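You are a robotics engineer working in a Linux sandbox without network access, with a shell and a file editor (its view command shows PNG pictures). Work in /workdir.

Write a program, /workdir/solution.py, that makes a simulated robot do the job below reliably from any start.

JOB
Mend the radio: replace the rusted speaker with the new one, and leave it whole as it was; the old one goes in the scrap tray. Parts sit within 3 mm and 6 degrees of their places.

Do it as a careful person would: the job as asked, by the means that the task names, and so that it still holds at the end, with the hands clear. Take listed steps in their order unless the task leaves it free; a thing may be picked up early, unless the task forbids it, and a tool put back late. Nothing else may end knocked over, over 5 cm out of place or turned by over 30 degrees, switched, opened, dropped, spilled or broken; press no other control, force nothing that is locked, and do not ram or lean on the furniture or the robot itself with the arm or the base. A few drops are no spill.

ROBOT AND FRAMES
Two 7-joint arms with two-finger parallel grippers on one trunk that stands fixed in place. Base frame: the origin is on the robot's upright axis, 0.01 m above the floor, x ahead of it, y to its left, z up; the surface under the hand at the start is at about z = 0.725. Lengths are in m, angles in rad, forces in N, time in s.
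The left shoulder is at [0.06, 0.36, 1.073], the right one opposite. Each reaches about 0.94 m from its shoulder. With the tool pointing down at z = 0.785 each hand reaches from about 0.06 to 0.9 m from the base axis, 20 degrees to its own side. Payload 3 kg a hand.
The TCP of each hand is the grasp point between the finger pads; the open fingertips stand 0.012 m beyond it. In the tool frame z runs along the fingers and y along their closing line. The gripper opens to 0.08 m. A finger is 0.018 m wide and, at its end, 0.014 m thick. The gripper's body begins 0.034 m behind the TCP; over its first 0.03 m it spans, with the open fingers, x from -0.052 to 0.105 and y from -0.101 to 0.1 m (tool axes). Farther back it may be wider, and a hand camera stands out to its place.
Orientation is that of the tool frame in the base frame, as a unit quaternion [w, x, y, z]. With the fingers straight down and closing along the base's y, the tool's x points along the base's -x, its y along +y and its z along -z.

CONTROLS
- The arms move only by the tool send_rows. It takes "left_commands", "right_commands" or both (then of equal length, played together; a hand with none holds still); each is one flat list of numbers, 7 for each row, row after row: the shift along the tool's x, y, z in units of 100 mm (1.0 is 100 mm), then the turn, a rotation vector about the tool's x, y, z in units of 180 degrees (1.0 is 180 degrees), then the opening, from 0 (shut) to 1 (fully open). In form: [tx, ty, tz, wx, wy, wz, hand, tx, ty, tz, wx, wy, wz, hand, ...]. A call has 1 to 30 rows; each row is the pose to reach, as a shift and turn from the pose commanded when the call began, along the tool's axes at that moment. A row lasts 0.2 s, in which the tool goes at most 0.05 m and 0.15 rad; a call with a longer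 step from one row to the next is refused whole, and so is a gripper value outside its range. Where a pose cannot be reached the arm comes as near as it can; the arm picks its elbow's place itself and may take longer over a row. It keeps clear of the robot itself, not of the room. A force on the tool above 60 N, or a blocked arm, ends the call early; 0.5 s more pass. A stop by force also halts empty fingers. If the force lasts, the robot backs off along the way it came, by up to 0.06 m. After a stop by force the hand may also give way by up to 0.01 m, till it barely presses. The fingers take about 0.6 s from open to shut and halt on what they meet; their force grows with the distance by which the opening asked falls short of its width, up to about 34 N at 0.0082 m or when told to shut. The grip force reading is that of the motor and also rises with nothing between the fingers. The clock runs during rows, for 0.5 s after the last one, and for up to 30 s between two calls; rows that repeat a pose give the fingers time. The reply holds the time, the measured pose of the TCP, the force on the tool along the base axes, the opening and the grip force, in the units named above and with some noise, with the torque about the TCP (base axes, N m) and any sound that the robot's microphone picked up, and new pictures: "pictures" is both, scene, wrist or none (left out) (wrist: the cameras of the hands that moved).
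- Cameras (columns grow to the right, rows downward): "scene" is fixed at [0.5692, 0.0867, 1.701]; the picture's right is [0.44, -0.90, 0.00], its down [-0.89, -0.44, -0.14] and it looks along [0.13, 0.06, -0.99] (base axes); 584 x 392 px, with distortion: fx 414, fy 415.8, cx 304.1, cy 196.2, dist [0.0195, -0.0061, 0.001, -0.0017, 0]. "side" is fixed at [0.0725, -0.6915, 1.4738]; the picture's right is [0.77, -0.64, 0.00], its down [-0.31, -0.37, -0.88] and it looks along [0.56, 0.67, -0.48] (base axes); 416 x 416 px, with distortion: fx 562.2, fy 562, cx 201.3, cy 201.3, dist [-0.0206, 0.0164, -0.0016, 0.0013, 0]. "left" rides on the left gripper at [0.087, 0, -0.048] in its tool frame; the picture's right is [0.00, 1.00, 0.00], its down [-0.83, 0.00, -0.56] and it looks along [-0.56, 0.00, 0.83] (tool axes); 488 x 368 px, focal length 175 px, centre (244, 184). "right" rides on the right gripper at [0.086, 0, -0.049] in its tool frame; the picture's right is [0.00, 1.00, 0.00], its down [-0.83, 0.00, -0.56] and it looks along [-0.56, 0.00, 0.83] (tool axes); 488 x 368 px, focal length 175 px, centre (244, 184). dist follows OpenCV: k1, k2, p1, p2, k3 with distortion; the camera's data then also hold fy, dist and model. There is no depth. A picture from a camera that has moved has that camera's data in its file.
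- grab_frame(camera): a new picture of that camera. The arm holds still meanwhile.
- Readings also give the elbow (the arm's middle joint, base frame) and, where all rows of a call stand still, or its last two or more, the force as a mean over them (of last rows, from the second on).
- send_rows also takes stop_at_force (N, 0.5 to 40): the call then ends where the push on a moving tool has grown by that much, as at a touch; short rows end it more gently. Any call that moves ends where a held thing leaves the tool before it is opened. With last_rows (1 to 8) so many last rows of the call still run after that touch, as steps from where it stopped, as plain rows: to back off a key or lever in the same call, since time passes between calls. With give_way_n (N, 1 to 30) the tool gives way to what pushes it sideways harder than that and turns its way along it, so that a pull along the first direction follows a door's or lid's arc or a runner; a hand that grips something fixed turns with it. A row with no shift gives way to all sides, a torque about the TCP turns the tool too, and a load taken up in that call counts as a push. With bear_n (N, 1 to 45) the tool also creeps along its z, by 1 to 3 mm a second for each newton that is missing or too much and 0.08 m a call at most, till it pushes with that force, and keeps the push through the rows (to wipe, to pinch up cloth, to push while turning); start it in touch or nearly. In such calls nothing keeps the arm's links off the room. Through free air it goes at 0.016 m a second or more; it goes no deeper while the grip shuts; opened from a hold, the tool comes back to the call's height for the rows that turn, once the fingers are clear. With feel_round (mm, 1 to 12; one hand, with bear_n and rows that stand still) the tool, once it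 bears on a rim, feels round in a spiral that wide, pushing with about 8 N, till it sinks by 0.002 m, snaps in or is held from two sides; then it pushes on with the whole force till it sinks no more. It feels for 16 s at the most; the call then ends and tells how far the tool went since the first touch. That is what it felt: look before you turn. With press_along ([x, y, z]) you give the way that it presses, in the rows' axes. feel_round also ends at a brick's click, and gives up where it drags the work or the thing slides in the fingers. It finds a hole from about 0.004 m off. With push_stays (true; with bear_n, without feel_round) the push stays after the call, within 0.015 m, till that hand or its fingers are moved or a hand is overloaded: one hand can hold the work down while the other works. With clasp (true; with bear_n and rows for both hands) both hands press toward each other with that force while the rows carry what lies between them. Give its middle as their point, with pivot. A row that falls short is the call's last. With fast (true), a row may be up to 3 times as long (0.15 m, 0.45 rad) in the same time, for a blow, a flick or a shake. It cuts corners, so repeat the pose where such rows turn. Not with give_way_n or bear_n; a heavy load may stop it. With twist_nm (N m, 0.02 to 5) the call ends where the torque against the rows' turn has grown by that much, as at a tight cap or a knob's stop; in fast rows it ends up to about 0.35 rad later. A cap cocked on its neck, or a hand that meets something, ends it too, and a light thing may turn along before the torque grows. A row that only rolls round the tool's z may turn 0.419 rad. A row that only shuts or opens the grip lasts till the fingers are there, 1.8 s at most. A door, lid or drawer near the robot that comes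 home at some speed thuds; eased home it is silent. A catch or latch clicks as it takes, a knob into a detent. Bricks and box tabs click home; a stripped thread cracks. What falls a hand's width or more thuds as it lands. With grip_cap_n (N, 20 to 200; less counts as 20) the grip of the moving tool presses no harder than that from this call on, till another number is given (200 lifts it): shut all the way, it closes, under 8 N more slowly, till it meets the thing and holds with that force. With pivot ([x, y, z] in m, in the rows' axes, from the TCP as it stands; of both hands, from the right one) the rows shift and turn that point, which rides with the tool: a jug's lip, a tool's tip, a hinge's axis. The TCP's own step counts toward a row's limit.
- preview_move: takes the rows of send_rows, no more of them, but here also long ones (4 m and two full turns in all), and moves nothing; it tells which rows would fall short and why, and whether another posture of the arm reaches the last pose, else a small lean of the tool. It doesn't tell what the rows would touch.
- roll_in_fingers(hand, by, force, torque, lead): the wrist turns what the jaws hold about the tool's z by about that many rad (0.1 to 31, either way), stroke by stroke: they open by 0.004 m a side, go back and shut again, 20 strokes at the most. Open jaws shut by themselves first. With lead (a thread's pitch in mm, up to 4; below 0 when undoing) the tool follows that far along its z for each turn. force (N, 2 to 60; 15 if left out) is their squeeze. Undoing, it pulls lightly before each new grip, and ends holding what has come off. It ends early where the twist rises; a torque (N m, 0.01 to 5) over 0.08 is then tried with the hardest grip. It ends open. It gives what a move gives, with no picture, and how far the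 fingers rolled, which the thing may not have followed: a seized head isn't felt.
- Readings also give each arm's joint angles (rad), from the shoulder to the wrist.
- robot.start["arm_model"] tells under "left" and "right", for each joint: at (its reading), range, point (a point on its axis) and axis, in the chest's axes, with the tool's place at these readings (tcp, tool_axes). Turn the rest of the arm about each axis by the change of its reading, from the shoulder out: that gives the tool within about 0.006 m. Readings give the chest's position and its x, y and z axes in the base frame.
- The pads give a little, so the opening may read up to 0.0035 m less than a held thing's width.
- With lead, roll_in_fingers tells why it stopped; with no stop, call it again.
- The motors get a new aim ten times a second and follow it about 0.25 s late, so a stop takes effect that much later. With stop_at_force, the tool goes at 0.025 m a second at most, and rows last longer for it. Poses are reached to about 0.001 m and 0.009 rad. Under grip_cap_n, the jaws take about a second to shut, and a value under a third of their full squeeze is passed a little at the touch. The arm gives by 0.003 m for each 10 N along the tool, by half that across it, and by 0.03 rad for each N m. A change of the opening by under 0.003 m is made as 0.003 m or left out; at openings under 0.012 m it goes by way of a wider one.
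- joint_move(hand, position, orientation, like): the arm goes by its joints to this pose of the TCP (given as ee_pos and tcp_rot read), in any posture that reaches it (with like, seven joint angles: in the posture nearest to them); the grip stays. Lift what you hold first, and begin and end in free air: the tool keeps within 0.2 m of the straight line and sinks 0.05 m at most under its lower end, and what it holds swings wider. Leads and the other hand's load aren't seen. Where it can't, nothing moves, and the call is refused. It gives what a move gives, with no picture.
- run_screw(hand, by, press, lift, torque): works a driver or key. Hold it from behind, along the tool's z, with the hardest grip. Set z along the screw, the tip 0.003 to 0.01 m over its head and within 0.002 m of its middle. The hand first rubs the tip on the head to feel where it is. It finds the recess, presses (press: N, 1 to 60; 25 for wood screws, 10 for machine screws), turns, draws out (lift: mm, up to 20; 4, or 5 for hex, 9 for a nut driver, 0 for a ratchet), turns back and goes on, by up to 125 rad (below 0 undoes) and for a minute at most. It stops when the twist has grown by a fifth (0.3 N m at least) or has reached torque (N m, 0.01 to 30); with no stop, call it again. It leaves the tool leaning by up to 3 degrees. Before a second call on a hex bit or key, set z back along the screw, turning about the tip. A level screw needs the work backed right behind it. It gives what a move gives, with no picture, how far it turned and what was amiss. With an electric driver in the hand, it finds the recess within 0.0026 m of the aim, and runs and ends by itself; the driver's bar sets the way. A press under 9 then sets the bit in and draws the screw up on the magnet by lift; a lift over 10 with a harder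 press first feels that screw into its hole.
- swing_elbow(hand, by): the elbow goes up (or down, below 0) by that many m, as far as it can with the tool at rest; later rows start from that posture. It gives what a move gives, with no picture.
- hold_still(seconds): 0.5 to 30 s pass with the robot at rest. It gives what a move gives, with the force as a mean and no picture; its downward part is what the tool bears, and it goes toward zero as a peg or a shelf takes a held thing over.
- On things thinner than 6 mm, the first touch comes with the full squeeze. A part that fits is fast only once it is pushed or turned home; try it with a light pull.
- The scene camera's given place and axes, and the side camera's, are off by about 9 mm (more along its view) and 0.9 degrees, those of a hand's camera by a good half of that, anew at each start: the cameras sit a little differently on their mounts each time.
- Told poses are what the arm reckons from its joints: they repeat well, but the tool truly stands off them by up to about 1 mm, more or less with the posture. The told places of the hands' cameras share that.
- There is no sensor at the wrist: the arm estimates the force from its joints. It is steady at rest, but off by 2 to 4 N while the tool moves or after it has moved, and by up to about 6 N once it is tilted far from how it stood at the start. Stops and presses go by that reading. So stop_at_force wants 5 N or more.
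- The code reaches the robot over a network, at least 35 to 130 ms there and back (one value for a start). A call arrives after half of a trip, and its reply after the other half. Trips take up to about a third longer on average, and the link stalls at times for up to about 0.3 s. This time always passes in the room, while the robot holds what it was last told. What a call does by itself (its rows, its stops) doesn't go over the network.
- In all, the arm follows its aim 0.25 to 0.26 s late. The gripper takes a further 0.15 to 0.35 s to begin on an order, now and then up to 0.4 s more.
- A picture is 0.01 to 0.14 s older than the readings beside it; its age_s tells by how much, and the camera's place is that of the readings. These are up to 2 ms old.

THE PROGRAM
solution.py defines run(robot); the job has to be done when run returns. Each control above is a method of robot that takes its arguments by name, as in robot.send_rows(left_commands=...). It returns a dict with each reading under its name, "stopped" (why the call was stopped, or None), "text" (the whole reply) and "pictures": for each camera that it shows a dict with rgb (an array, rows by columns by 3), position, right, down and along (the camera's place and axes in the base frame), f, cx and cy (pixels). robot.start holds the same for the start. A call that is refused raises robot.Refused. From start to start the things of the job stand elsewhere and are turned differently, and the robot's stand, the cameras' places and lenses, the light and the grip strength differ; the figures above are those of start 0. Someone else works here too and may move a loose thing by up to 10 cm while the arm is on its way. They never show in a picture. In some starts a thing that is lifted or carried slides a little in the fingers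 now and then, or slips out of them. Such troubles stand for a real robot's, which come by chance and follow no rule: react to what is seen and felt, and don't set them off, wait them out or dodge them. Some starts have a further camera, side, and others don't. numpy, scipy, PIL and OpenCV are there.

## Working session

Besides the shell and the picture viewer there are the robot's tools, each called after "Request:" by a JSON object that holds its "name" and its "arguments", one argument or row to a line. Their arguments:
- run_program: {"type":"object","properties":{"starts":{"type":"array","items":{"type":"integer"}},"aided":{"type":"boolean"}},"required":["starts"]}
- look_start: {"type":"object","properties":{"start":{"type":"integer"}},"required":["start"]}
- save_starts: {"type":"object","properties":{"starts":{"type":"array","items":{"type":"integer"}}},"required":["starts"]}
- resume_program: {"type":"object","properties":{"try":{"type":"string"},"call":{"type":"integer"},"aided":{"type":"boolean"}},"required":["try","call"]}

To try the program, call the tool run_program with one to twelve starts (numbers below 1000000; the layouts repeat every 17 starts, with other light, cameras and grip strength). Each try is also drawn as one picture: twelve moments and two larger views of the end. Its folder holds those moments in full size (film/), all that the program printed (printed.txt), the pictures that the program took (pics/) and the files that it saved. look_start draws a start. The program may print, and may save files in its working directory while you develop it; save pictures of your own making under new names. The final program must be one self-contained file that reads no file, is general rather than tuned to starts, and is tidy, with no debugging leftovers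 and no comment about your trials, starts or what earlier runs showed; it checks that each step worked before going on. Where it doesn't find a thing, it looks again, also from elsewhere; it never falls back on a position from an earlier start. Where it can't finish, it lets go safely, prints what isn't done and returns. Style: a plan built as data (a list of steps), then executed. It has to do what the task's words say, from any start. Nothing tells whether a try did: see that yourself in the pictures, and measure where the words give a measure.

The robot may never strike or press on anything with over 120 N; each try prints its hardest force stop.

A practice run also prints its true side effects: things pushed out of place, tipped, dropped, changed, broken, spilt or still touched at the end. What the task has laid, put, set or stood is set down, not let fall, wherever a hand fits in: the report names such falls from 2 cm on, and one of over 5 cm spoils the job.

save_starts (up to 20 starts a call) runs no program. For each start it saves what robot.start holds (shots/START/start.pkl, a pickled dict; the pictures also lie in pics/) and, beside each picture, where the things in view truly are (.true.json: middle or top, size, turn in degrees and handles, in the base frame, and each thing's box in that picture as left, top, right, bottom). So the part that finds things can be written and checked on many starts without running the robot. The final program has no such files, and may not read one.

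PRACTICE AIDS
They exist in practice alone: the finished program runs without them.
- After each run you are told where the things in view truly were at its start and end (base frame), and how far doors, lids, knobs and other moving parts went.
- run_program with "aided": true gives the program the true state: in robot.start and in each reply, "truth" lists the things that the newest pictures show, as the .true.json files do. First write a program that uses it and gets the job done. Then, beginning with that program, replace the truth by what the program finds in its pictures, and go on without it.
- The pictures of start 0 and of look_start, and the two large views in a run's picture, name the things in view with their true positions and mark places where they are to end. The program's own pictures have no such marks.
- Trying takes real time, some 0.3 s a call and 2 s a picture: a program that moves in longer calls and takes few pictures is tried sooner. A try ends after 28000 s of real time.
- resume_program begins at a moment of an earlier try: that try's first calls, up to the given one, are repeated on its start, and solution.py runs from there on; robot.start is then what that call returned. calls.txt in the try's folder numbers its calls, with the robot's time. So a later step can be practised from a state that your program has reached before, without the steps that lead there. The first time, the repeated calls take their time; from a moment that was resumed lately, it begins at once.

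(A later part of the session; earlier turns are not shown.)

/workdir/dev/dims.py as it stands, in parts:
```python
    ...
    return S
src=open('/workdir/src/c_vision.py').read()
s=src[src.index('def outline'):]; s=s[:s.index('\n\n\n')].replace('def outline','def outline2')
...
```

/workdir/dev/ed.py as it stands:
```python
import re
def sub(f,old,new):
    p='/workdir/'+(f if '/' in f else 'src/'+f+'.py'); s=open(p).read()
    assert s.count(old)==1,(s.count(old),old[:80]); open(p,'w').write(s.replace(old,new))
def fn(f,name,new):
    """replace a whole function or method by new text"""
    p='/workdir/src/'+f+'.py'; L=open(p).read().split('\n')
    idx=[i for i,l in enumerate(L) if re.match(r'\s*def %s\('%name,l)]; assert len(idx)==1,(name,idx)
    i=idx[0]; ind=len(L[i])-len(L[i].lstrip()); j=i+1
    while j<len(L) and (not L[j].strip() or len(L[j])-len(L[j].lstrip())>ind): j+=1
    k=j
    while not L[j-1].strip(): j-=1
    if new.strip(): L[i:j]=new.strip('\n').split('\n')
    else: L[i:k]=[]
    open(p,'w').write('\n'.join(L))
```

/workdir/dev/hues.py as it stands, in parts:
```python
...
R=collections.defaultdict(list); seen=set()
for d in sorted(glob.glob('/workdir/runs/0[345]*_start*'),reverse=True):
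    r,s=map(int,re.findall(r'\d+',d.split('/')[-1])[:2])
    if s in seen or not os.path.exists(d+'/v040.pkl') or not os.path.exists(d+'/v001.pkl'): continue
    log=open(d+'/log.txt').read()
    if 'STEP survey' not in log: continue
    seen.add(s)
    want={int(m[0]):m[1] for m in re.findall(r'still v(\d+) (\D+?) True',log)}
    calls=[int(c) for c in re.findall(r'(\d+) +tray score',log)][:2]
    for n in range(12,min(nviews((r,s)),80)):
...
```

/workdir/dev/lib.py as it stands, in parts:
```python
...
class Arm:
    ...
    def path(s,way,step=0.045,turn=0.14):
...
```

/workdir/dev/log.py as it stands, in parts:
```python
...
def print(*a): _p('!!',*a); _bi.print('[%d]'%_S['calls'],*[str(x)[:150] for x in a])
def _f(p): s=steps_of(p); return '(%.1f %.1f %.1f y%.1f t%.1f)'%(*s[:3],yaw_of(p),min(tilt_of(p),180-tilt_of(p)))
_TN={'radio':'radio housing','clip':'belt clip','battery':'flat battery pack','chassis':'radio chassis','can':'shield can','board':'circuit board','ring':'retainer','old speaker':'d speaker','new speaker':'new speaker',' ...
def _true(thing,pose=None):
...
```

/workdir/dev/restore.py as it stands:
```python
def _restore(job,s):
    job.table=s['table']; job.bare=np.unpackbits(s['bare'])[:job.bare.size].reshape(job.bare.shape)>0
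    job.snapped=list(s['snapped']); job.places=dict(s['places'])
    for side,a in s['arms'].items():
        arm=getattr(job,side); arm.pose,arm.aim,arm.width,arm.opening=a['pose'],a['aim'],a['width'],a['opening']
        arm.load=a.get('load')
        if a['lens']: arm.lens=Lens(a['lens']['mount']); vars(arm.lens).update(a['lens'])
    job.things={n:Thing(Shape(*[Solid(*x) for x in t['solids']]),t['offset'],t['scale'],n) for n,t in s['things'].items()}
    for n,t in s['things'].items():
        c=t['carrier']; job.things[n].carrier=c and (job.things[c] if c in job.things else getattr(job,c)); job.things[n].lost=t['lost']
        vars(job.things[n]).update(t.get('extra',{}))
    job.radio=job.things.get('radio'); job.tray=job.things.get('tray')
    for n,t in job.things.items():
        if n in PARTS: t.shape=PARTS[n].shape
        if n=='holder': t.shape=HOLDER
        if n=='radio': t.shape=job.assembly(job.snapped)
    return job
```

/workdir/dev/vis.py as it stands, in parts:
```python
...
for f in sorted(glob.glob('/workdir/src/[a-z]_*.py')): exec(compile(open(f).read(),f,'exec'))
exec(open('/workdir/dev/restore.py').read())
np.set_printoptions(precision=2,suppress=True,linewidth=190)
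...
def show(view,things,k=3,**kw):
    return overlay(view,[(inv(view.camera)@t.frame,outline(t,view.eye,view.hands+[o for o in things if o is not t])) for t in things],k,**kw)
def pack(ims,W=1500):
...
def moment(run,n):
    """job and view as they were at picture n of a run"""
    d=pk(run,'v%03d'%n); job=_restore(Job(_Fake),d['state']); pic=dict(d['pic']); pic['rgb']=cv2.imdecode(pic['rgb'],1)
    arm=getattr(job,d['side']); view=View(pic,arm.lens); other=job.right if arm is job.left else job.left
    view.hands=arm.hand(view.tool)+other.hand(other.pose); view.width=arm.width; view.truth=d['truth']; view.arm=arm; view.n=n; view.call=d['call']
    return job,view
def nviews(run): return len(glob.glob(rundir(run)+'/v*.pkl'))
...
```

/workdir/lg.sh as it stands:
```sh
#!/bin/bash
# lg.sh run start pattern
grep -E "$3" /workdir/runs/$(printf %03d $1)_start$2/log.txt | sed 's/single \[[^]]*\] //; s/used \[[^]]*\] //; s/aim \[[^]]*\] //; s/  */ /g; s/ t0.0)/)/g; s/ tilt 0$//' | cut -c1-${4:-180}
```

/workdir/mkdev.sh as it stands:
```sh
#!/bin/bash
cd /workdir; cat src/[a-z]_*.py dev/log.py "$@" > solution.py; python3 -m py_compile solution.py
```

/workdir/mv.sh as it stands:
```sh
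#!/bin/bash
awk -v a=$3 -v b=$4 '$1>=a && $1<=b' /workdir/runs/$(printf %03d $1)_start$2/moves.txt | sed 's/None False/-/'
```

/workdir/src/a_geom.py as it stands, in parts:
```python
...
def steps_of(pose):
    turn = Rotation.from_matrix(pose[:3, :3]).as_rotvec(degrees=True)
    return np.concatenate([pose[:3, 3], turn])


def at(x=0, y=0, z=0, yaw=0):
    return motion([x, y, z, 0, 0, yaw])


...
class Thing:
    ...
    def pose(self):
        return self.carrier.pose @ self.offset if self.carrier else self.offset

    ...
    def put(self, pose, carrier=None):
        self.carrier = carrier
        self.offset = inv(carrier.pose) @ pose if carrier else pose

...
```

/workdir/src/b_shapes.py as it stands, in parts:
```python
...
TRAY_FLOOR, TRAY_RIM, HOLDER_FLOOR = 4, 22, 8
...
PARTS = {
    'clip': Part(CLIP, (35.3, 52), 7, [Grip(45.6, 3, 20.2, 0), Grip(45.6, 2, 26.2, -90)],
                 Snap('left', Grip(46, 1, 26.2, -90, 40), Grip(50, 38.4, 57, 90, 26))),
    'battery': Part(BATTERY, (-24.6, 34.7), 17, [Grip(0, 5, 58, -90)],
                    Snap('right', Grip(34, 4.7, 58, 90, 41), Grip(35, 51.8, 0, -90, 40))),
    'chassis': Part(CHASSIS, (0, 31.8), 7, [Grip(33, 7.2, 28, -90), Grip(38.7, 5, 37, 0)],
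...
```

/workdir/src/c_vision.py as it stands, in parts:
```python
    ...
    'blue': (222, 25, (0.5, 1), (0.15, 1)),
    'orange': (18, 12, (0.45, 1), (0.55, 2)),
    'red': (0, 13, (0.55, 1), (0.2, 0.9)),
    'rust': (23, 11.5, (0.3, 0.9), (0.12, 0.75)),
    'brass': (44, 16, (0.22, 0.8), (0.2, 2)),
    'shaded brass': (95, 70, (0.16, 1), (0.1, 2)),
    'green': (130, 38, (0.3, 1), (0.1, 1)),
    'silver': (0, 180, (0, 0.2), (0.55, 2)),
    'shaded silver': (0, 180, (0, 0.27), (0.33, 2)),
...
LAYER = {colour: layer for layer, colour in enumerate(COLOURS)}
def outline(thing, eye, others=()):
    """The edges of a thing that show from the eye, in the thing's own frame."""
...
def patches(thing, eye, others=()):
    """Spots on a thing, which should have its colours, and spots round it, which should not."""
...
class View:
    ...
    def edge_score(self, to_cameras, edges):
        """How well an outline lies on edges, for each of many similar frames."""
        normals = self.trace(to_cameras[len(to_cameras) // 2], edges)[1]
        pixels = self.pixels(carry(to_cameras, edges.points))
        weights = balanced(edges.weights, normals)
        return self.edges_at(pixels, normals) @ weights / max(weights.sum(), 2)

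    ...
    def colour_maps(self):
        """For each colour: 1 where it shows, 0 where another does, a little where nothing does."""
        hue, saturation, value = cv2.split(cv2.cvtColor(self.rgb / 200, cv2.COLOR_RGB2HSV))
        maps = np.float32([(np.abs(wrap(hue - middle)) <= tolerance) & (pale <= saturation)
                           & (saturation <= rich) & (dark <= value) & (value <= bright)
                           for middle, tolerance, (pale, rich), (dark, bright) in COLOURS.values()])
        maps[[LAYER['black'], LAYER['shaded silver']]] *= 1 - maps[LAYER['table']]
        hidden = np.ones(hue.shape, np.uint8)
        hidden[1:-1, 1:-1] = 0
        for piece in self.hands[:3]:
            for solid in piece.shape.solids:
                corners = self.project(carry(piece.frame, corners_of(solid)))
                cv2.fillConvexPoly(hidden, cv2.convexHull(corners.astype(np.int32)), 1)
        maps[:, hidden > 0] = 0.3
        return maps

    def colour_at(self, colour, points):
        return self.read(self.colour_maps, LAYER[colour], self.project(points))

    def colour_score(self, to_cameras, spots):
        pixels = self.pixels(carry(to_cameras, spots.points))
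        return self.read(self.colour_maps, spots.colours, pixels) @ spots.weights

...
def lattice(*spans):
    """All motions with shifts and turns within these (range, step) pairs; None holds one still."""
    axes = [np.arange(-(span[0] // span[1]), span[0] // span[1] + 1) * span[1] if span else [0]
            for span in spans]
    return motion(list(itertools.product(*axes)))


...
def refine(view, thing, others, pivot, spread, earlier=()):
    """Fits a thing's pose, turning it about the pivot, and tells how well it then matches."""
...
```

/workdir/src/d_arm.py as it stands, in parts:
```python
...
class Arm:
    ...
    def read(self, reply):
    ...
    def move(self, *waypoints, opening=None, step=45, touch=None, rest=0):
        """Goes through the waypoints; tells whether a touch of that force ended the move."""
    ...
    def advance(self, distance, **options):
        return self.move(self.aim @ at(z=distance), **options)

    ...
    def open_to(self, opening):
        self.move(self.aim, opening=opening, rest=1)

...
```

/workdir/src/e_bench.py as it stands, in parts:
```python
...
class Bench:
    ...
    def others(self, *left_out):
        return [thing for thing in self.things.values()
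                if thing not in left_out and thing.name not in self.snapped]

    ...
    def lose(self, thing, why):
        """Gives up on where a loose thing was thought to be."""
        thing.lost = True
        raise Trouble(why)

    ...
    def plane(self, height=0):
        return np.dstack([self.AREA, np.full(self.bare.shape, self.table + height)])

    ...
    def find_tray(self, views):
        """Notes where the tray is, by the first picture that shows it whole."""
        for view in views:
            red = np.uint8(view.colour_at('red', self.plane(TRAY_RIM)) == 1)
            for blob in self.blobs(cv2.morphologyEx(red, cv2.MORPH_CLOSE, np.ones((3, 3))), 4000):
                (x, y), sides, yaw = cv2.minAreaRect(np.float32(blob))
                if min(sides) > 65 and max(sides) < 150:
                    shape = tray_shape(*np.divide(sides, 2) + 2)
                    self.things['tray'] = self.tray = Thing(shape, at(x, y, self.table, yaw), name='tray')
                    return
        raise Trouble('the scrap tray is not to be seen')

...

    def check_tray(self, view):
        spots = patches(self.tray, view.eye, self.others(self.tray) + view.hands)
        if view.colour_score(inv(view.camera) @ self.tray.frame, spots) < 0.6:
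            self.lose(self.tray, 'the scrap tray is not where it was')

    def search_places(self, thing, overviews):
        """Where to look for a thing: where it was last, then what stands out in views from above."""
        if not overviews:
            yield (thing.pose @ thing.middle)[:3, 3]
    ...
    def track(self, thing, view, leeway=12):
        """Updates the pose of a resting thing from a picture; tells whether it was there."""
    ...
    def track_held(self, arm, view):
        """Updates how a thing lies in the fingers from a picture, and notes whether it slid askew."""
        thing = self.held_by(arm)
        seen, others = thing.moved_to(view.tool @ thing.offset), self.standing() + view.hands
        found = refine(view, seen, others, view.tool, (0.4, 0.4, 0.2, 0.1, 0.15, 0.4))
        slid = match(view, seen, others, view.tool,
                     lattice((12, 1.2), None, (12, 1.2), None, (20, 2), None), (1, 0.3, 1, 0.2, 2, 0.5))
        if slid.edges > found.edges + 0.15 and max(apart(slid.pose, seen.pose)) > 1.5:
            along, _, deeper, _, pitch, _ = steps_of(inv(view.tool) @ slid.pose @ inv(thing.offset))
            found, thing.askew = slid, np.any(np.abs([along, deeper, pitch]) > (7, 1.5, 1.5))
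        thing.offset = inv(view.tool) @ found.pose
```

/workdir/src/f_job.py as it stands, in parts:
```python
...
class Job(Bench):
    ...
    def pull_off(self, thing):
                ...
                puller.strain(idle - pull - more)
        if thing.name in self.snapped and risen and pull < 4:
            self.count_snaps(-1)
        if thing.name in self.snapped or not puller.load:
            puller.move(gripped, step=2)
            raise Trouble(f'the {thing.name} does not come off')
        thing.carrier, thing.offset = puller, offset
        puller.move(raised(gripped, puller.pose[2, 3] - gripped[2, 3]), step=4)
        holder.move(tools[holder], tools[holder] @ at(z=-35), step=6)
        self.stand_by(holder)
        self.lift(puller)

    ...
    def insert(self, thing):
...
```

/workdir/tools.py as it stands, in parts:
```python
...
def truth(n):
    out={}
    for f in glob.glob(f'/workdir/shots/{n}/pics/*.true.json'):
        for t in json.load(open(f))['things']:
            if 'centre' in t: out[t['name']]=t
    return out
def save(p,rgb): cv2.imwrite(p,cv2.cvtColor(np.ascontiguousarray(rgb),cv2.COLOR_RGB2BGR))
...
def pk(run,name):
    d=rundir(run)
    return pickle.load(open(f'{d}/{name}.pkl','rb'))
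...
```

```bash
cd /workdir && cat > tmp/e.py <<'E'
import sys; sys.path.insert(0,'/workdir/dev')
from ed import *
sub('c_vision',"""    'orange': (18, 12, (0.45, 1), (0.55, 2)),
    'red': (0, 13, (0.55, 1), (0.2, 0.9)),
    'rust': (23, 11.5, (0.3, 0.9), (0.12, 0.75)),
""","""    'orange': (17, 15, (0.45, 1), (0.55, 2)),
    'red': (3, 21, (0.54, 1), (0.15, 0.75)),
    'rust': (17, 17.5, (0.3, 0.9), (0.08, 0.75)),
""")
sub('c_vision',"(130, 38, (0.3, 1), (0.1, 1))","(130, 38, (0.3, 1), (0.07, 1))")
sub('c_vision',"'silver': (0, 180, (0, 0.2), (0.55, 2))","'silver': (0, 180, (0, 0.2), (0.48, 2))")
sub('c_vision',"""        hidden = np.ones(hue.shape, np.uint8)
""","""        maps[LAYER['red']] *= self.rgb[..., 1] < 0.46 * self.rgb[..., 0]
        maps[LAYER['rust']] *= 1 - maps[LAYER['red']]
        hidden = np.ones(hue.shape, np.uint8)
""")
fn('e_bench','check_tray','''
    def check_tray(self, view):
        spots = patches(self.tray, view.eye, self.others(self.tray) + view.hands)
        shifts = lattice((40, 5), (40, 5), None, None, None, None)
        merit = view.colour_score(inv(view.camera) @ shifts @ self.tray.frame, spots)
        if merit.max() < 0.3 or norm(shifts[merit.argmax(), :2, 3]) > 16:
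            self.lose(self.tray, 'the scrap tray is not where it was')
''')
E
python3 tmp/e.py; cd dev; cat > t11.py <<'E'
from vis import *
import re,os
seen=set(); out=[]
for d in sorted(glob.glob('/workdir/runs/0[345]*_start*'),reverse=True):
    r,s=map(int,re.findall(r'\d+',d.split('/')[-1])[:2])
    if s in seen or not os.path.exists(d+'/v040.pkl'): continue
    log=open(d+'/log.txt').read()
    if 'STEP survey' not in log: continue
    seen.add(s)
    calls=[int(c) for c in re.findall(r'(\d+) +tray score',log)][:2]
    if not calls: continue
    row=[r,s]
    for n in range(34,min(nviews((r,s)),70)):
        if pk((r,s),'v%03d'%n)['call'] not in calls: continue
        job,view=moment((r,s),n)
        spots = patches(job.tray, view.eye, job.others(job.tray) + view.hands)
        shifts = lattice((40, 5), (40, 5), None, None, None, None)
        merit = view.colour_score(inv(view.camera) @ shifts @ job.tray.frame, spots)
        row+=[merit.max(),norm(shifts[merit.argmax(),:2,3])]
    job,_=moment((r,s),12); views=[moment((r,s),n)[1] for n in range(3,8)]
    for v in views: v.lens=job.left.lens
    job.find_tray(views); t=[v.truth['scrap tray'] for v in views if 'scrap tray' in v.truth][0]
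    row+=[*(job.tray.pose[:2,3]-1000*np.array(t['centre'][:2])),*np.sort(job.tray.shape.high[:2])]
    if len(row)==10: out.append(row)
a=np.array(out); print(len(a)); print(np.percentile(a[:,2:],[0,5,50,95,100],axis=0)); print(a[np.argsort(-np.abs(a[:,6:8]).max(1))[:5]])
E
python3 t11.py
```

```text
54
[[ 0.72  0.    0.72  0.   -4.31  1.   40.   56.  ]
 [ 0.74  0.    0.75  0.   -2.56  1.91 42.   56.  ]
 [ 0.81  7.07  0.81  7.07 -1.    3.55 46.   60.1 ]
 [ 0.91 15.81  0.89 12.22  1.35  7.62 49.75 66.32]
 [ 0.92 18.03  0.89 18.03  3.    7.89 50.   67.76]]
[[ 53.   221.     0.78   7.07   0.78   7.07  -1.35   7.89  49.02  60.2 ]
 [ 55.   238.     0.73   5.     0.79  10.    -2.38   7.89  49.76  58.89]
 [ 54.   229.     0.77   5.     0.78   7.07  -0.48   7.83  43.51  58.54]
 [ 55.   236.     0.77   5.     0.79   7.07  -0.61   7.51  46.17  56.77]
 [ 56.   240.     0.78  10.     0.81  10.    -1.68   6.95  48.03  63.81]]
```

```bash
cd /workdir && cat > tmp/e.py <<'E'
import sys; sys.path.insert(0,'/workdir/dev')
from ed import *
sub('e_bench',"red = np.uint8(view.colour_at('red', self.plane(TRAY_RIM)) == 1)","red = np.uint8(view.colour_at('red', self.plane()) * view.colour_at('red', self.plane(TRAY_RIM)))")
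sub('e_bench',"norm(shifts[merit.argmax(), :2, 3]) > 16","norm(shifts[merit.argmax(), :2, 3]) > 19")
E
python3 tmp/e.py; cd dev; python3 t11.py; cd ..; a=$(grep -n "STEP radio to holder" runs/056_start245/log.txt | cut -d: -f1); sed -n "$a,+72p" runs/056_start245/log.txt | sed 's/single \[[^]]*\] //; s/aim \[[^]]*\] //; s/  */ /g; s/ t0.0)/)/g; s/ tilt 0$//' | grep -E "held|lower|track|settle left [1-9]" | cut -c1-200; ./lg.sh 56 245 ' radio \(|track v(9|10|11) |TABLE'; ./mv.sh 56 245 426 433
```

```text
54
[[ 0.72  0.    0.72  0.   -7.   -5.   36.   49.88]
 [ 0.74  0.    0.75  0.   -3.01 -4.37 40.   50.21]
 [ 0.81  7.07  0.81  7.07 -0.29 -1.78 44.   56.  ]
 [ 0.91 15.81  0.89 12.22  1.61  1.   46.98 58.99]
 [ 0.92 18.03  0.89 18.03  3.    1.96 48.63 60.1 ]]
[[ 54.   226.     0.81   7.07   0.79   0.    -7.     1.    40.    58.  ]
 [ 56.   247.     0.79   5.     0.8    5.     0.    -5.    46.68  60.1 ]
 [ 49.   208.     0.78   5.     0.76   5.     0.93  -4.72  41.11  57.23]
 [ 56.   242.     0.75   0.     0.8   11.18  -0.14  -4.39  40.41  56.53]
 [ 54.   230.     0.78  15.81   0.78  14.14  -2.48  -4.36  44.43  59.13]]
 420 track v77 radio True (684.3 93.5 739.8 y-2.8) joint [-0.22 -0.35 -0.17] e0.79 c0.83 e0.79 c0.83 TRUE d[-0.4 1.9 -0.5] yaw+0.2
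 428 held v79 radio wide [ 0.26 -0.26 0.52] used [ 0.14 -0.21 -0.34 -0.02 0.28 0.41] e0.60 c0.63 e0.63 c0.63 TRUE d[-0.2 1.6 -0.2] yaw-0.4
 432 !! lower_into radio False touch at [ 1.09 -0.53 17.54 -2.46 -0.07 0.1 ]
 434 held v80 radio wide [0.08 0.03 0.17] used [ 0.07 -0. -0.06 -0.02 0.08 -0. ] e0.59 c0.65 e0.62 c0.65 TRUE d[-0.5 2. 0.6] yaw+0.1 tilt 1
 438 !! lower_into radio False touch at [ 0.42 -0.84 17.18 -2.06 -0.08 0.1 ]
 440 let_go radio (684.6 96.8 739.8 y-2.0) held at [-0.54 0.29 0.16 0.44 0.37 -0.39] push -2.8
 445 track v81 radio True (685.5 95.9 739.8 y-2.1) joint [ 0.89 -0.83 -0.12] e0.36 c0.57 e0.74 c0.77 TRUE d[ 0.1 1.3 -0.5] yaw-0.1
 447 track v82 radio True (685.2 95.9 739.8 y-2.0) joint [-0.26 -0.05 0.08] e0.53 c0.80 e0.79 c0.84 TRUE d[-0.3 1.3 -0.5] yaw-0.0
 455 held v84 radio wide [ 0.35 -0.1 0.51] used [ 0.24 -0.16 -0.24 0. 0.23 0.39] e0.61 c0.65 e0.63 c0.65 TRUE d[-0.6 1.9 -0. ] yaw-0.3
 459 !! lower_into radio False touch at [-0.48 0.03 7.61 -0.08 -0.09 -0.37]
 461 held v85 radio wide [0.07 0.14 0.22] used [ 0.06 -0.01 0. 0.01 0.07 0. ] e0.61 c0.65 e0.61 c0.64 TRUE d[-0.3 2.4 0.2] yaw-0.9 tilt 1
 465 !! lower_into radio False touch at [-0.47 -0.66 4.37 -0.17 -0.08 -0.37]
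 467 let_go radio (684.5 96.1 739.8 y-2.0) held at [-0.08 0.3 0.08 0.47 0.26 0.11] push -2.2
 472 track v86 radio True (685.3 95.7 739.8 y-1.7) joint [ 0.74 -0.39 0.27] e0.38 c0.60 e0.73 c0.81 TRUE d[ 0.5 1.1 -0.5] yaw+0.3
 474 track v87 radio True (685.1 95.7 739.8 y-1.7) joint [-0.17 0.01 0.02] e0.52 c0.77 e0.80 c0.82 TRUE d[ 0.3 1.1 -0.5] yaw+0.3
 482 held v89 radio wide [ 0.27 -0.2 0.38] used [ 0.18 -0.17 -0.27 -0.01 0.2 0.17] e0.62 c0.62 e0.63 c0.61 TRUE d[-0.4 1.3 -0.2] yaw-0.1
 486 settle left 2 [-0.01 0.13 -0.49 -0. -0.15 0.09] spare 44
 488 !! lower_into radio False touch at [ 1.94 -1.24 16.95 -1.81 -0.21 0.18]
 490 held v90 radio wide [0.08 0.11 0.23] used [ 0.04 -0.01 -0. -0.01 0.09 -0. ] e0.61 c0.52 e0.61 c0.50 TRUE d[ 0. 1.6 -0.4] yaw+0.0 tilt 1
 493 lower_into radio True touch at [-1.07 0.06 0.75 0.3 0.06 0.01]
 493 let_go radio (811.9 211.4 747.8 y-2.0) held at [-1.07 0.66 0.75 0.3 0.06 0.01] push -0.2
 499 track v91 radio True (811.8 212.3 747.8 y-1.6) joint [-0.13 0.83 0.36] e0.48 c0.76 e0.82 c0.79 TRUE d[-0.1 2.7 -0.5] yaw+0.4
 17 TABLE 739.8 (655.3 240.3 902.0 y-0.2 t0.1) [0.74]
 25 radio (812.2 211.3 747.8 y-2.1) s 1.0428 lens [ 1.05 -2.89 -8.57 0.22 -0.52 0.18] TRUE d[ 0.8 1.9 -0.4] yaw-0.1
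 58 let_go radio (684.6 97.0 739.8 y-2.1) held at [-0.14 0.05 -0.26 0.08 0.08 -0.12] push -1.1
 71 radio (683.8 96.7 739.8 y-2.4) s 1.0397 lens [ 0.62 -2.54 -8.82 0.43 -0.36 0.07] TRUE d[ 0.8 2.1 -0.5] yaw-0.4
 71 track v9 radio True (812.0 211.3 747.8 y-2.0) joint [-0.11 -0.01 0.08] e0.81 c0.74 e0.80 c0.73 TRUE d[128.6 116.8 7.5] yaw+0.0
 71 track v10 radio True (811.9 211.3 747.8 y-2.0) joint [-0.14 -0.02 -0.01] e0.83 c0.86 e0.84 c0.87 TRUE d[128.4 116.8 7.5] yaw-0.0
 71 track v11 radio True (811.9 211.4 747.8 y-2.0) joint [-0.03 0.11 0.04] e0.82 c0.85 e0.82 c0.85 TRUE d[128.4 116.9 7.5] yaw+0.0
 440 let_go radio (684.6 96.8 739.8 y-2.0) held at [-0.54 0.29 0.16 0.44 0.37 -0.39] push -2.8
 467 let_go radio (684.5 96.1 739.8 y-2.0) held at [-0.08 0.3 0.08 0.47 0.26 0.11] push -2.2
 493 let_go radio (811.9 211.4 747.8 y-2.0) held at [-1.07 0.66 0.75 0.3 0.06 0.01] push -0.2
426 left rise 4 - aim (686.5 137.1 788.9 y-92.8 t0.1) pose (686.5 137.2 788.7 y-92.8 t0.3) F 1 1 -5.8 w 66.0 j 0.1 0.8 0.3
427 left travel 15 - aim (813.5 254.8 810.8 y-92.0 t0.1) pose (813.9 254.5 810.8 y-91.9 t0.2) F 1 0 -4.4 w 66.0 j -0.0 1.0 0.2
429 left lower_into 1 - aim (813.6 255.2 811.0 y-91.5 t4.3) pose (813.7 254.8 810.9 y-91.5 t4.3) F -0 -1 -4.6 w 66.0 j -0.1 1.0 0.3
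430 left lower_into 2 7 False aim (813.6 255.5 802.9 y-91.5 t4.3) pose (813.7 255.6 802.6 y-91.5 t4.2) F 0 -0 -5.1 w 66.0 j -0.1 1.0 0.3
431 left lower_into 8 7 True aim (813.6 255.5 800.1 y-91.5 t3.7) pose (814.6 256.4 800.1 y-91.5 t2.8) F -1 -1 -2.6 w 66.0 j -0.0 1.1 0.3
432 left rise 6 - aim (813.6 255.4 825.7 y-91.5 t3.4) pose (813.4 255.1 825.9 y-91.5 t2.6) F 1 -0 -3.3 w 66.0 j -0.1 1.0 0.3
433 left travel 4 - aim (813.6 254.8 810.4 y-91.5 t0.1) pose (813.7 254.8 810.4 y-91.5 t0.4) F 0 -1 -4.5 w 66.0 j -0.0 1.0 0.2
```

```bash
cd /workdir && sed -i 's/tray_shape(\*np.divide(sides, 2) + 2)/tray_shape(*np.divide(sides, 2) + 3)/' src/e_bench.py && cat > dev/t12.py <<'E'
import re,glob,numpy as np,collections
np.set_printoptions(precision=2,suppress=True,linewidth=190)
R=collections.defaultdict(list)
for f in sorted(glob.glob('/workdir/runs/0[45]*_start*/log.txt')):
    fresh=None
    for l in open(f):
        m=re.search(r'grasp (\D+?) left',l)
        if m: fresh=m[1]
        m=re.search(r'held v\d+ (\D+?) wide.*used \[([^\]]*)\].*TRUE d\[([^\]]*)\] yaw(\S+)',l)
        if m and fresh==m[1] and 'SLID' not in l:
            R[m[1]].append([*map(float,m[2].split()),*map(float,m[3].split()),float(m[4])]); fresh=None
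for k,a in R.items():
    a=np.array(a); print(k,len(a),'used mean',a[:,[0,1,2,4,5]].mean(0),'sd',a[:,[0,1,2,4,5]].std(0),'| err mean',a[:,6:].mean(0),'sd',a[:,6:].std(0),'yaw slope %.2f'%np.polyfit(a[:,5],a[:,9],1)[0])
E
python3 dev/t12.py | sed 's/  */ /g'
```

```text
 ** On entry to DLASCL parameter number 4 had an illegal value
 ** On entry to DLASCL parameter number 4 had an illegal value
 ** On entry to DLASCL parameter number 4 had an illegal value
 ** On entry to DLASCL parameter number 4 had an illegal value
 ** On entry to DLASCL parameter number 5 had an illegal value
 ** On entry to DLASCL parameter number 4 had an illegal value
numpy/lib/_polynomial_impl.py:674: RuntimeWarning: invalid value encountered in divide
  lhs /= scale
Traceback (most recent call last):
  File "/workdir/dev/t12.py", line 13, in <module>
    a=np.array(a); print(k,len(a),'used mean',a[:,[0,1,2,4,5]].mean(0),'sd',a[:,[0,1,2,4,5]].std(0),'| err mean',a[:,6:].mean(0),'sd',a[:,6:].std(0),'yaw slope %.2f'%np.polyfit(a[:,5],a[:,9],1)[0])
                                                                                                                                                                      ~~~~~~~~~~^^^^^^^^^^^^^^^^^
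numpy.linalg.LinAlgError: SVD did not converge in Linear Least Squares
```

```bash
cd /workdir && sed -i 's/np.polyfit(a\[:,5\],/np.polyfit(a[:,5]+1e-6*np.arange(len(a)),/' dev/t12.py; python3 dev/t12.py | sed 's/  */ /g'; cd dev; python3 -c "
from vis import *
j,v=moment((56,245),79); print(v.truth['radio housing'])"
```

```text
new speaker 53 used mean [-0.32 0.03 -0.13 -0.02 0. ] sd [0.17 0.06 0.06 0.01 0. ] | err mean [0.31 0.09 0.1 0. ] sd [0.5 0.68 0.53 0. ] yaw slope 0.00
ring 50 used mean [-0.06 0.04 -0.07 -0.03 0. ] sd [0.2 0.1 0.08 0.02 0. ] | err mean [-0.06 0.19 0.31 0. ] sd [0.58 0.66 0.48 0. ] yaw slope 0.00
board 48 used mean [-0.67 -0.11 0.23 0.07 -0.01] sd [0.29 0.13 0.16 0.03 0.16] | err mean [ 0.67 -0.08 -0.01 -0.01] sd [0.56 0.71 0.58 0.89] yaw slope 0.06
can 48 used mean [-0.27 0.02 -0.21 -0.05 0. ] sd [0.31 0.11 0.19 0.16 0.04] | err mean [0.42 0.13 0.17 0.02] sd [0.49 0.71 0.57 0.32] yaw slope 1.08
chassis 48 used mean [-0.26 -0.03 -0.2 0.07 0.01] sd [0.22 0.09 0.14 0.13 0.13] | err mean [-0.16 -0.03 0.52 -0.05] sd [0.41 0.68 0.44 0.27] yaw slope 0.37
battery 48 used mean [-0.12 0.04 0.01 -0.08 0.04] sd [0.82 0.05 0.16 0.1 0.16] | err mean [ 0.01 0.19 0.38 -0.16] sd [0.48 0.98 0.56 0.26] yaw slope 0.34
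clip 47 used mean [-0.32 0.07 -0.2 -0.02 -0.27] sd [0.2 0.08 0.09 0.03 0.19] | err mean [0.61 0.13 0.31 0.18] sd [0.57 0.69 0.61 0.33] yaw slope -0.28
radio 56 used mean [-0.1 -0.02 -0.21 0.24 0.26] sd [0.3 0.1 0.16 0.11 0.2 ] | err mean [-0.05 0.28 0.48 -0.34] sd [0.45 0.67 0.55 0.34] yaw slope -0.29
{'name': 'radio housing', 'centre': [0.813, 0.265, 0.805], 'size': [0.259, 0.069, 0.061], 'yaw': -92.0, 'tilt': 0, 'foot_top_z': [0.774, 0.836]}
```

```bash
cd /workdir && sed -i 's/(0.4, 0.4, 0.2, 0.1, 0.15, 0.4))/(0.4, 0.4, 0.2, 0.1, 0.15, 0))/; s/(1, 0.3, 1, 0.2, 2, 0.5))/(1, 0.3, 1, 0.2, 2, 0))/' src/e_bench.py; ./mv.sh 56 241 152 168 | cut -c1-190; awk '$1>=163 && $1<=180' runs/056_start241/log.txt | sed 's/single \[[^]]*\] //; s/used \[[^]]*\] //; s/aim \[[^]]*\] //; s/  */ /g' | cut -c1-190;  grep -h "let_go chassis" runs/05[3-6]*/log.txt | awk 'NR%2==1' | sed 's/.*held at//; s/  */ /g' | head -12
```

```text
152 right strain 3 - aim (695.7 95.1 763.8 y81.1 t36.0) pose (698.8 95.2 779.9 y81.2 t36.4) F -5 -4 28.9 w 56.7 | (703.0 127.2 782.7 y-99.0 t36.0) F 5 -1 -10 j 0.1 1.2 0.6
153 right strain 2 - aim (695.0 95.1 762.2 y81.1 t36.0) pose (698.7 95.3 779.9 y81.3 t36.5) F -4 -4 32.0 w 56.7 | (703.0 127.3 782.7 y-98.9 t36.0) F 5 -1 -10 j 0.1 1.2 0.6
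154 left strain 1 - aim (704.0 127.0 789.0 y-99.0 t36.1) pose (703.0 127.3 782.7 y-98.9 t36.0) F 4 -0 -15.6 w 27.3 | (698.8 95.3 779.9 y81.3 t36.5) F -4 -4 32 j -0.5 1.1 0.8
155 right strain 3 - aim (694.5 95.1 758.5 y81.1 t36.0) pose (698.8 95.9 780.1 y81.1 t36.9) F -4 -2 36.4 w 56.9 j 0.1 1.2 0.6
156 left strain 1 - aim (704.5 127.0 794.0 y-99.0 t36.1) pose (703.1 126.4 789.7 y-99.0 t35.2) F 3 -0 -18.8 w 27.3 | (698.5 96.0 780.2 y81.0 t36.7) F -6 -4 38 j -0.5 1.1 0.8
157 left pull_off 2 - aim (702.5 126.8 789.7 y-99.0 t36.1) pose (703.1 126.5 789.6 y-98.9 t35.4) F 7 -2 -11.1 w 27.3 | (698.5 96.1 780.1 y81.1 t36.6) F -6 -3 38 j -0.5 1.1 0.8
158 right pull_off 10 - aim (694.7 74.6 810.1 y81.1 t36.0) pose (693.2 80.7 798.2 y80.6 t36.1) F 12 18 -19.2 w 55.9 | (699.0 114.9 799.5 y-99.6 t38.1) F -10 -19 17 j 0.1 1.1 0.6
159 right stand_by 15 - aim (619.7 -479.3 947.5 y45.0 t0.0) pose (619.1 -477.8 946.6 y45.0 t0.1) F 1 -0 0.0 w 56.2 j -0.5 0.2 0.3
160 left rise 8 - aim (702.4 126.8 820.9 y-99.0 t36.1) pose (702.3 126.7 821.4 y-99.0 t36.1) F 1 -2 -0.3 w 27.3 j -0.5 1.0 0.9
161 left travel 30 - aim (699.5 534.7 785.4 y-98.9 t36.1) pose (699.6 534.4 786.0 y-99.0 t36.1) F 2 -3 -0.1 w 27.3 j -0.9 1.1 0.8
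162 left travel 4 - aim (699.2 567.4 767.3 y-98.8 t36.1) pose (698.8 567.2 767.7 y-98.9 t36.1) F 1 -1 -1.4 w 27.3 j -0.9 1.2 0.7
163 left rise 6 7 True aim (699.2 567.4 758.7 y-98.8 t36.1) pose (699.1 567.7 758.7 y-99.0 t36.1) F 3 -2 0.3 w 27.3 j -0.9 1.2 0.7
164 left open_to 2 - aim (699.2 567.4 758.7 y-98.9 t36.1) pose (699.1 567.6 758.7 y-99.0 t36.1) F 3 -2 0.4 w 43.2 j -0.9 1.2 0.7
165 left advance 6 - aim (703.2 593.6 795.1 y-98.9 t36.1) pose (703.1 593.5 795.1 y-99.0 t36.1) F 1 -3 0.1 w 43.2 j -0.9 1.2 0.7
166 left open_to 2 - aim (703.2 593.7 794.9 y-98.9 t36.1) pose (703.3 593.9 794.6 y-98.8 t36.1) F 2 -2 1.0 w 0.0 j -0.9 1.2 0.7
167 left open_to 2 - aim (703.2 593.8 794.8 y-98.8 t36.1) pose (703.3 593.9 794.6 y-98.8 t36.1) F 2 -2 0.9 w 43.4 j -0.9 1.2 0.7
 163 let_go chassis (691.8 520.2 727.9 y-8.8 t0.0) held at [-0.13 0. 7.57 -0. -0.12 -0.22] push 0.3
 168 !! take out chassis: the chassis came to rest too high
 175 lie v33 chassis True c0.81 e0.98 g0.44 tilt 0 at [-72. 422. 10.] alt c0.54 t180 TRUE d[0.2 0. 1.4] yaw+0.1 tilt 0
 175 found chassis (690.2 507.0 728.5 y-8.9 t0.0) TRUE d[0.2 0. 1.4] yaw+0.1 tilt 0
 175 rests chassis True False
 175 rests chassis True False
 177 track v34 chassis True (690.1 507.5 727.9 y-9.0 t0.0) joint [-0.15 0.45 -0.18] e0.95 c0.91 e0.95 c0.91 TRUE d[0.1 0.5 0.8] yaw-0.0 tilt 0
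 179 settle left 0 [-0.39 0.48 -0.43 -0.15 0.17 0.11] spare 138
 180 still v35 chassis True e0.94 c0.91 TRUE d[0.1 0.5 0.8] yaw-0.0 tilt 0
 [ 0.04 -0.25 1.1 -0.62 0.16 0.12] push -1.2
 [-0.13 -0.03 0.09 -0.08 0.05 -0.14] push -0.5
 [ 0.07 -0.31 1.46 -0.77 -0.13 0.03] push 0.9
 [-0.06 -0.25 0.63 -0.64 -0.21 -0.18] push 0.9
 [-0.05 -0.06 0.49 -0.16 -0.02 -0.08] push -0.6
 [ 0.09 -0.04 0.16 -0.09 0.05 0.13] push -0.4
 [-0.12 -0.01 0.41 -0.03 0.18 -0.05] push -1.6
 [-0.08 -0.18 0.82 -0.45 -0.11 -0.14] push 0.8
 [-0.16 -0.13 0.57 -0.33 0.01 -0.18] push 2.1
 [0.11 0. 0.39 0. 0.13 0.19] push 3.3
 [ 0.28 -0.34 1.36 -0.33 -0.07 0.04] push 6.3
 [ 0.61 0.12 1.5 -0.18 0.02 0.04] push 2.4
```

```bash
cd /workdir && cat > tmp/e.py <<'E'
import sys; sys.path.insert(0,'/workdir/dev')
from ed import *
sub('f_job',"""        holder.move(tools[holder], tools[holder] @ at(z=-35), step=6)
""","""        holder.move(tools[holder], step=6)
        holder.open_to(holder.width + 9)
        holder.advance(-35, step=6)
""")
E
python3 tmp/e.py; sed -i "/^_wrap(Bench,'check_tray'/d" dev/log.py; ./mkdev.sh; a=$(grep -n "STEP put in battery" runs/056_start242/log.txt | cut -d: -f1); sed -n "$a,+16p" runs/056_start242/log.txt | sed 's/single \[[^]]*\] //; s/aim \[[^]]*\] //; s/  */ /g; s/ t0.0)/)/g; s/ tilt 0$//' | grep -E "held|lower|track|still" | cut -c1-200; cd dev; cat > t11.py <<'E'
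from vis import *
ims=[]
for r,s,n,name in ((56,242,63,'chassis'),(55,235,64,'battery'),(56,244,28,'battery'),(56,242,66,'battery')):
    job,view=moment((r,s),n); j2,_=moment((r,s),n+1); t=(job if n==66 else j2).things[name]
    ims.append(show(view,[t],3,pad=25))
save('/workdir/tmp/a.png',pack(ims,2000))
E
python3 t11.py; cd ..; ./lg.sh 56 242 'v63'; ./lg.sh 55 235 'v64'; ./lg.sh 56 244 'v28'
```

```text
 335 track v64 battery True (644.1 -74.3 742.6 y-5.7) joint [-0.89 -2.11 -0.01] e0.32 c0.82 e0.63 c0.95 TRUE d[-0.9 -2.3 0.4] yaw+0.3
 338 still v65 battery True e0.67 c0.86 TRUE d[-0.9 -2.3 0.4] yaw+0.3
 343 held v66 battery wide [ 1.23 0.55 -0.31] used [ 0.31 0.08 0.43 -0. 0.06 0.05] e0.64 c0.93 e0.80 c0.92 TRUE d[-0.4 -2.7 -0. ] yaw-0.2
 343 track v66 radio True (686.7 93.9 742.6 y-4.9) joint [ 0.47 -0.12 0.13] e0.18 c0.22 e0.79 c0.45 TRUE d[ 0. -0.2 0.5] yaw+0.1
 347 !! lower_into battery False touch at [ 0.42 0.11 15.9 0.14 -0. -0.21]
 349 held v67 battery wide [0.81 0.13 0.15] used [ 0.72 -0.06 0.16 0.01 0.06 -0.17] e0.80 c0.89 e0.80 c0.89 TRUE d[-0.4 -1.5 0. ] yaw+0.5 tilt 1
 349 track v67 radio True (686.7 93.6 742.6 y-5.0) joint [ 0. -0.27 -0.04] e0.18 c0.25 e0.80 c0.45 TRUE d[ 0. -0.4 0.5] yaw+0.0
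 352 lower_into battery True touch at [ 0.2 -0.14 0.74 -0.19 -0.09 -0. ]
 352 let_go battery (684.5 68.8 777.8 y-5.0) held at [ 0.2 -0.14 0.74 -0.19 -0.09 -0. ] push 2.0
 358 track v68 radio True (686.8 94.5 742.6 y-4.9) joint [0.05 0.89 0.05] e0.63 c0.83 e0.82 c0.89 TRUE d[-0.9 0.4 0.5] yaw+0.1
 358 track v68 battery True (685.4 69.1 777.8 y-5.1) joint [ 0.77 -0.51 -0.21] e0.75 c0.78 e0.69 c0.81 TRUE d[ 0.4 -0.9 -0.4] yaw-0.1
 329 track v63 radio True (686.3 94.1 742.6 y-5.1) joint [0.19 0.25 0.01] e0.64 c0.81 e0.81 c0.91 TRUE d[-0.3 -0. 0.5] yaw-0.1
 329 track v63 chassis True (686.6 89.5 774.8 y-5.1) joint [ 0.77 -4.54 0.02] e0.79 c0.93 e0.83 c0.92 TRUE d[-0.4 -4.5 -0. ] yaw-0.1
 329 track v64 battery True (676.0 -27.9 743.5 y-2.4) joint [-0.32 -4.42 -2.06] e0.33 c0.82 e0.58 c0.92 TRUE d[ 0. -4.9 0.6] yaw-0.4
 127 track v28 battery True (644.1 -58.2 730.1 y-1.5) joint [-0.29 5.8 -0.36] e0.25 c0.70 e0.57 c0.95 TRUE d[0.1 4.8 0.6] yaw+0.5
```

View /workdir/tmp/a.png

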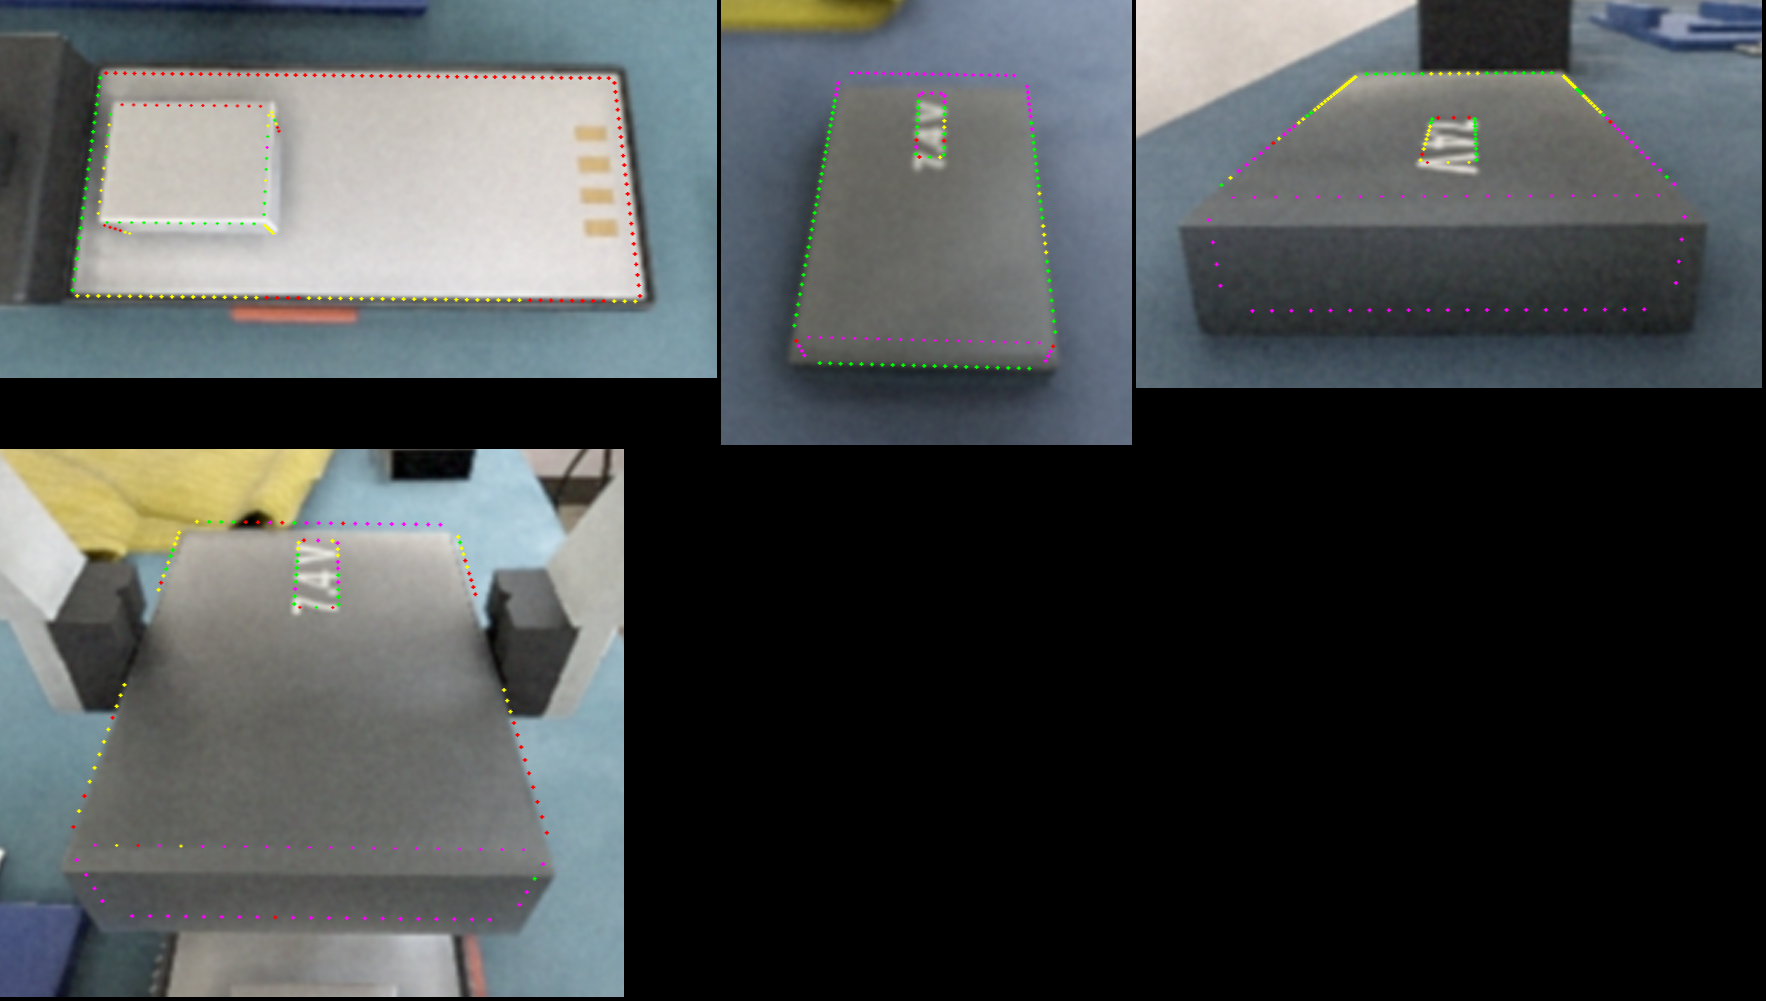

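```bash
cd /workdir/dev; cat > t13.py <<'E'
from vis import *
import re,os,pickle
name=sys.argv[1]; TN={'clip':'belt clip','battery':'flat battery pack','chassis':'radio chassis','can':'shield can','board':'circuit board'}[name]
for code in sys.argv[2:]:
    exec(code)
    E=[];H=[]; rng=np.random.default_rng(0)
    for d in sorted(glob.glob('/workdir/runs/05[3-6]*_start*')):
        r,s=map(int,re.findall(r'\d+',d.split('/')[-1])[:2]); log=open(d+'/log.txt').read()
        for kind,n in re.findall(r'(track|held) v(\d+) %s (?:True|wide)'%name,log)[:4]:
            job,view=moment((r,s),int(n)); t=job.things[name]; t.shape=PARTS[name].shape
            if t.carrier is job.radio or TN not in view.truth: continue
            c=1000*np.array(view.truth[TN]['centre']); err=lambda:((t.pose@t.middle)[:3,3]-c)
            t.put(at(0,-err()[1]+rng.uniform(-4,4))@t.pose,t.carrier)
            if kind=='track': job.track(t,view); E.append(err()[1])
            else: job.track_held(view.arm,view); H.append(err()[1])
    print(code[:100]); [print('  ',len(a),'mean %.2f'%np.median(a),'>2:',(np.abs(a)>2).sum(),np.sort(np.abs(a))[-8:]) for a in (E,H)]
E
B='PARTS["battery"]=PARTS["battery"]._replace(shape=Shape(box(29.1,44,(0,17.3),"grey",%s)%s))'
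L=',box(3.8,(-33.5,-8.5),(17.2,17.35),"silver")'
python3 t13.py battery 'pass' "$(printf "$B" 3.1 "")" "$(printf "$B" 2 "$L")" "$(printf "$B" 1 "$L")"
```

```text
pass
   70 mean 0.49 >2: 26 [ 4.76  4.77  4.84  4.91  5.75  6.84  7.15 10.57]
   30 mean -0.43 >2: 4 [1.52 1.61 1.77 1.78 2.26 2.53 2.72 2.9 ]
PARTS["battery"]=PARTS["battery"]._replace(shape=Shape(box(29.1,44,(0,17.3),"grey",3.1)))
   70 mean 0.42 >2: 23 [ 4.79  4.9   4.98  5.65  6.84  9.62 11.32 12.62]
   30 mean -0.52 >2: 3 [1.41 1.47 1.52 1.61 1.77 2.27 2.54 3.  ]
PARTS["battery"]=PARTS["battery"]._replace(shape=Shape(box(29.1,44,(0,17.3),"grey",2),box(3.8,(-33.5
   70 mean 0.68 >2: 18 [5.22 5.88 5.93 6.22 7.28 7.43 8.58 9.88]
   30 mean -1.11 >2: 5 [1.66 1.69 1.94 2.01 2.09 2.33 2.85 3.05]
PARTS["battery"]=PARTS["battery"]._replace(shape=Shape(box(29.1,44,(0,17.3),"grey",1),box(3.8,(-33.5
   70 mean 0.38 >2: 19 [ 6.58  6.77  7.4   7.5   7.6   7.63 10.16 10.49]
   30 mean -2.12 >2: 17 [2.85 3.12 3.13 3.16 3.18 3.42 3.51 3.73]
```

```bash
cd /workdir/dev; cat > t11.py <<'E'
from vis import *
ims=[]
for r,s,n in ((55,235,64),(56,244,28),(56,242,66)):
    job,view=moment((r,s),n); t=job.things['battery']; tr=view.truth['flat battery pack']
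    if n!=66: t.put(moment((r,s),n+1)[0].things['battery'].pose)
    c=1000*np.array(tr['centre']); t.put(at(0,(c-(t.pose@t.middle)[:3,3])[1])@t.pose,t.carrier); print(tr['size'],t.scale)
    ims.append(show(view,[t],4,pad=15))
    others=job.others(t)+view.hands
    poses=t.pose@lattice(None,(10,1),None,None,None,None)
    frames = inv(view.camera) @ poses @ inv(t.pose) @ t.frame
    e,sp=outline(t,view.eye,others),patches(t,view.eye,others)
    print(n,(100*view.edge_score(frames,e)).astype(int)); print('  ',(100*view.colour_score(frames,sp)).astype(int))
    m=refine(view,t,others,t.pose,(3,3,.15,0,0,3)); print('   refine',m.edges,m.colours,steps_of(inv(t.pose)@m.pose))
save('/workdir/tmp/a.png',pack(ims,2000))
E
python3 t11.py
```

```text
[0.092, 0.06, 0.018] 1.0534048232882205
64 [28 31 34 35 38 40 39 37 38 39 42 43 41 39 37 34 34 33 31 30 30]
   [83 82 82 85 85 92 92 91 90 90 87 87 85 85 85 83 78 77 75 72 72]
   refine 0.5926205256973883 0.8824525745257452 [ 0.2   1.11 -0.05  0.    0.    0.03]
[0.086, 0.056, 0.017] 0.9809004144623841
28 [26 27 28 28 29 30 34 37 38 41 40 37 36 37 37 37 37 36 36 36 36]
   [80 80 81 81 85 85 88 88 90 90 90 90 91 92 92 91 92 96 91 90 89]
   refine 0.6068202424878316 0.9069264069264071 [-0.17 -0.64  0.22  0.    0.   -0.05]
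[0.088, 0.058, 0.017] 1.013464948539259
66 [28 22 22 23 22 23 25 29 35 42 44 39 33 30 29 27 27 28 30 30 26]
   [76 76 76 82 83 84 84 88 91 93 92 88 88 82 87 86 85 84 82 83 82]
   refine 0.7591473326637873 0.9195530734248668 [ 0.42 -0.62 -0.25  0.    0.   -0.08]
```

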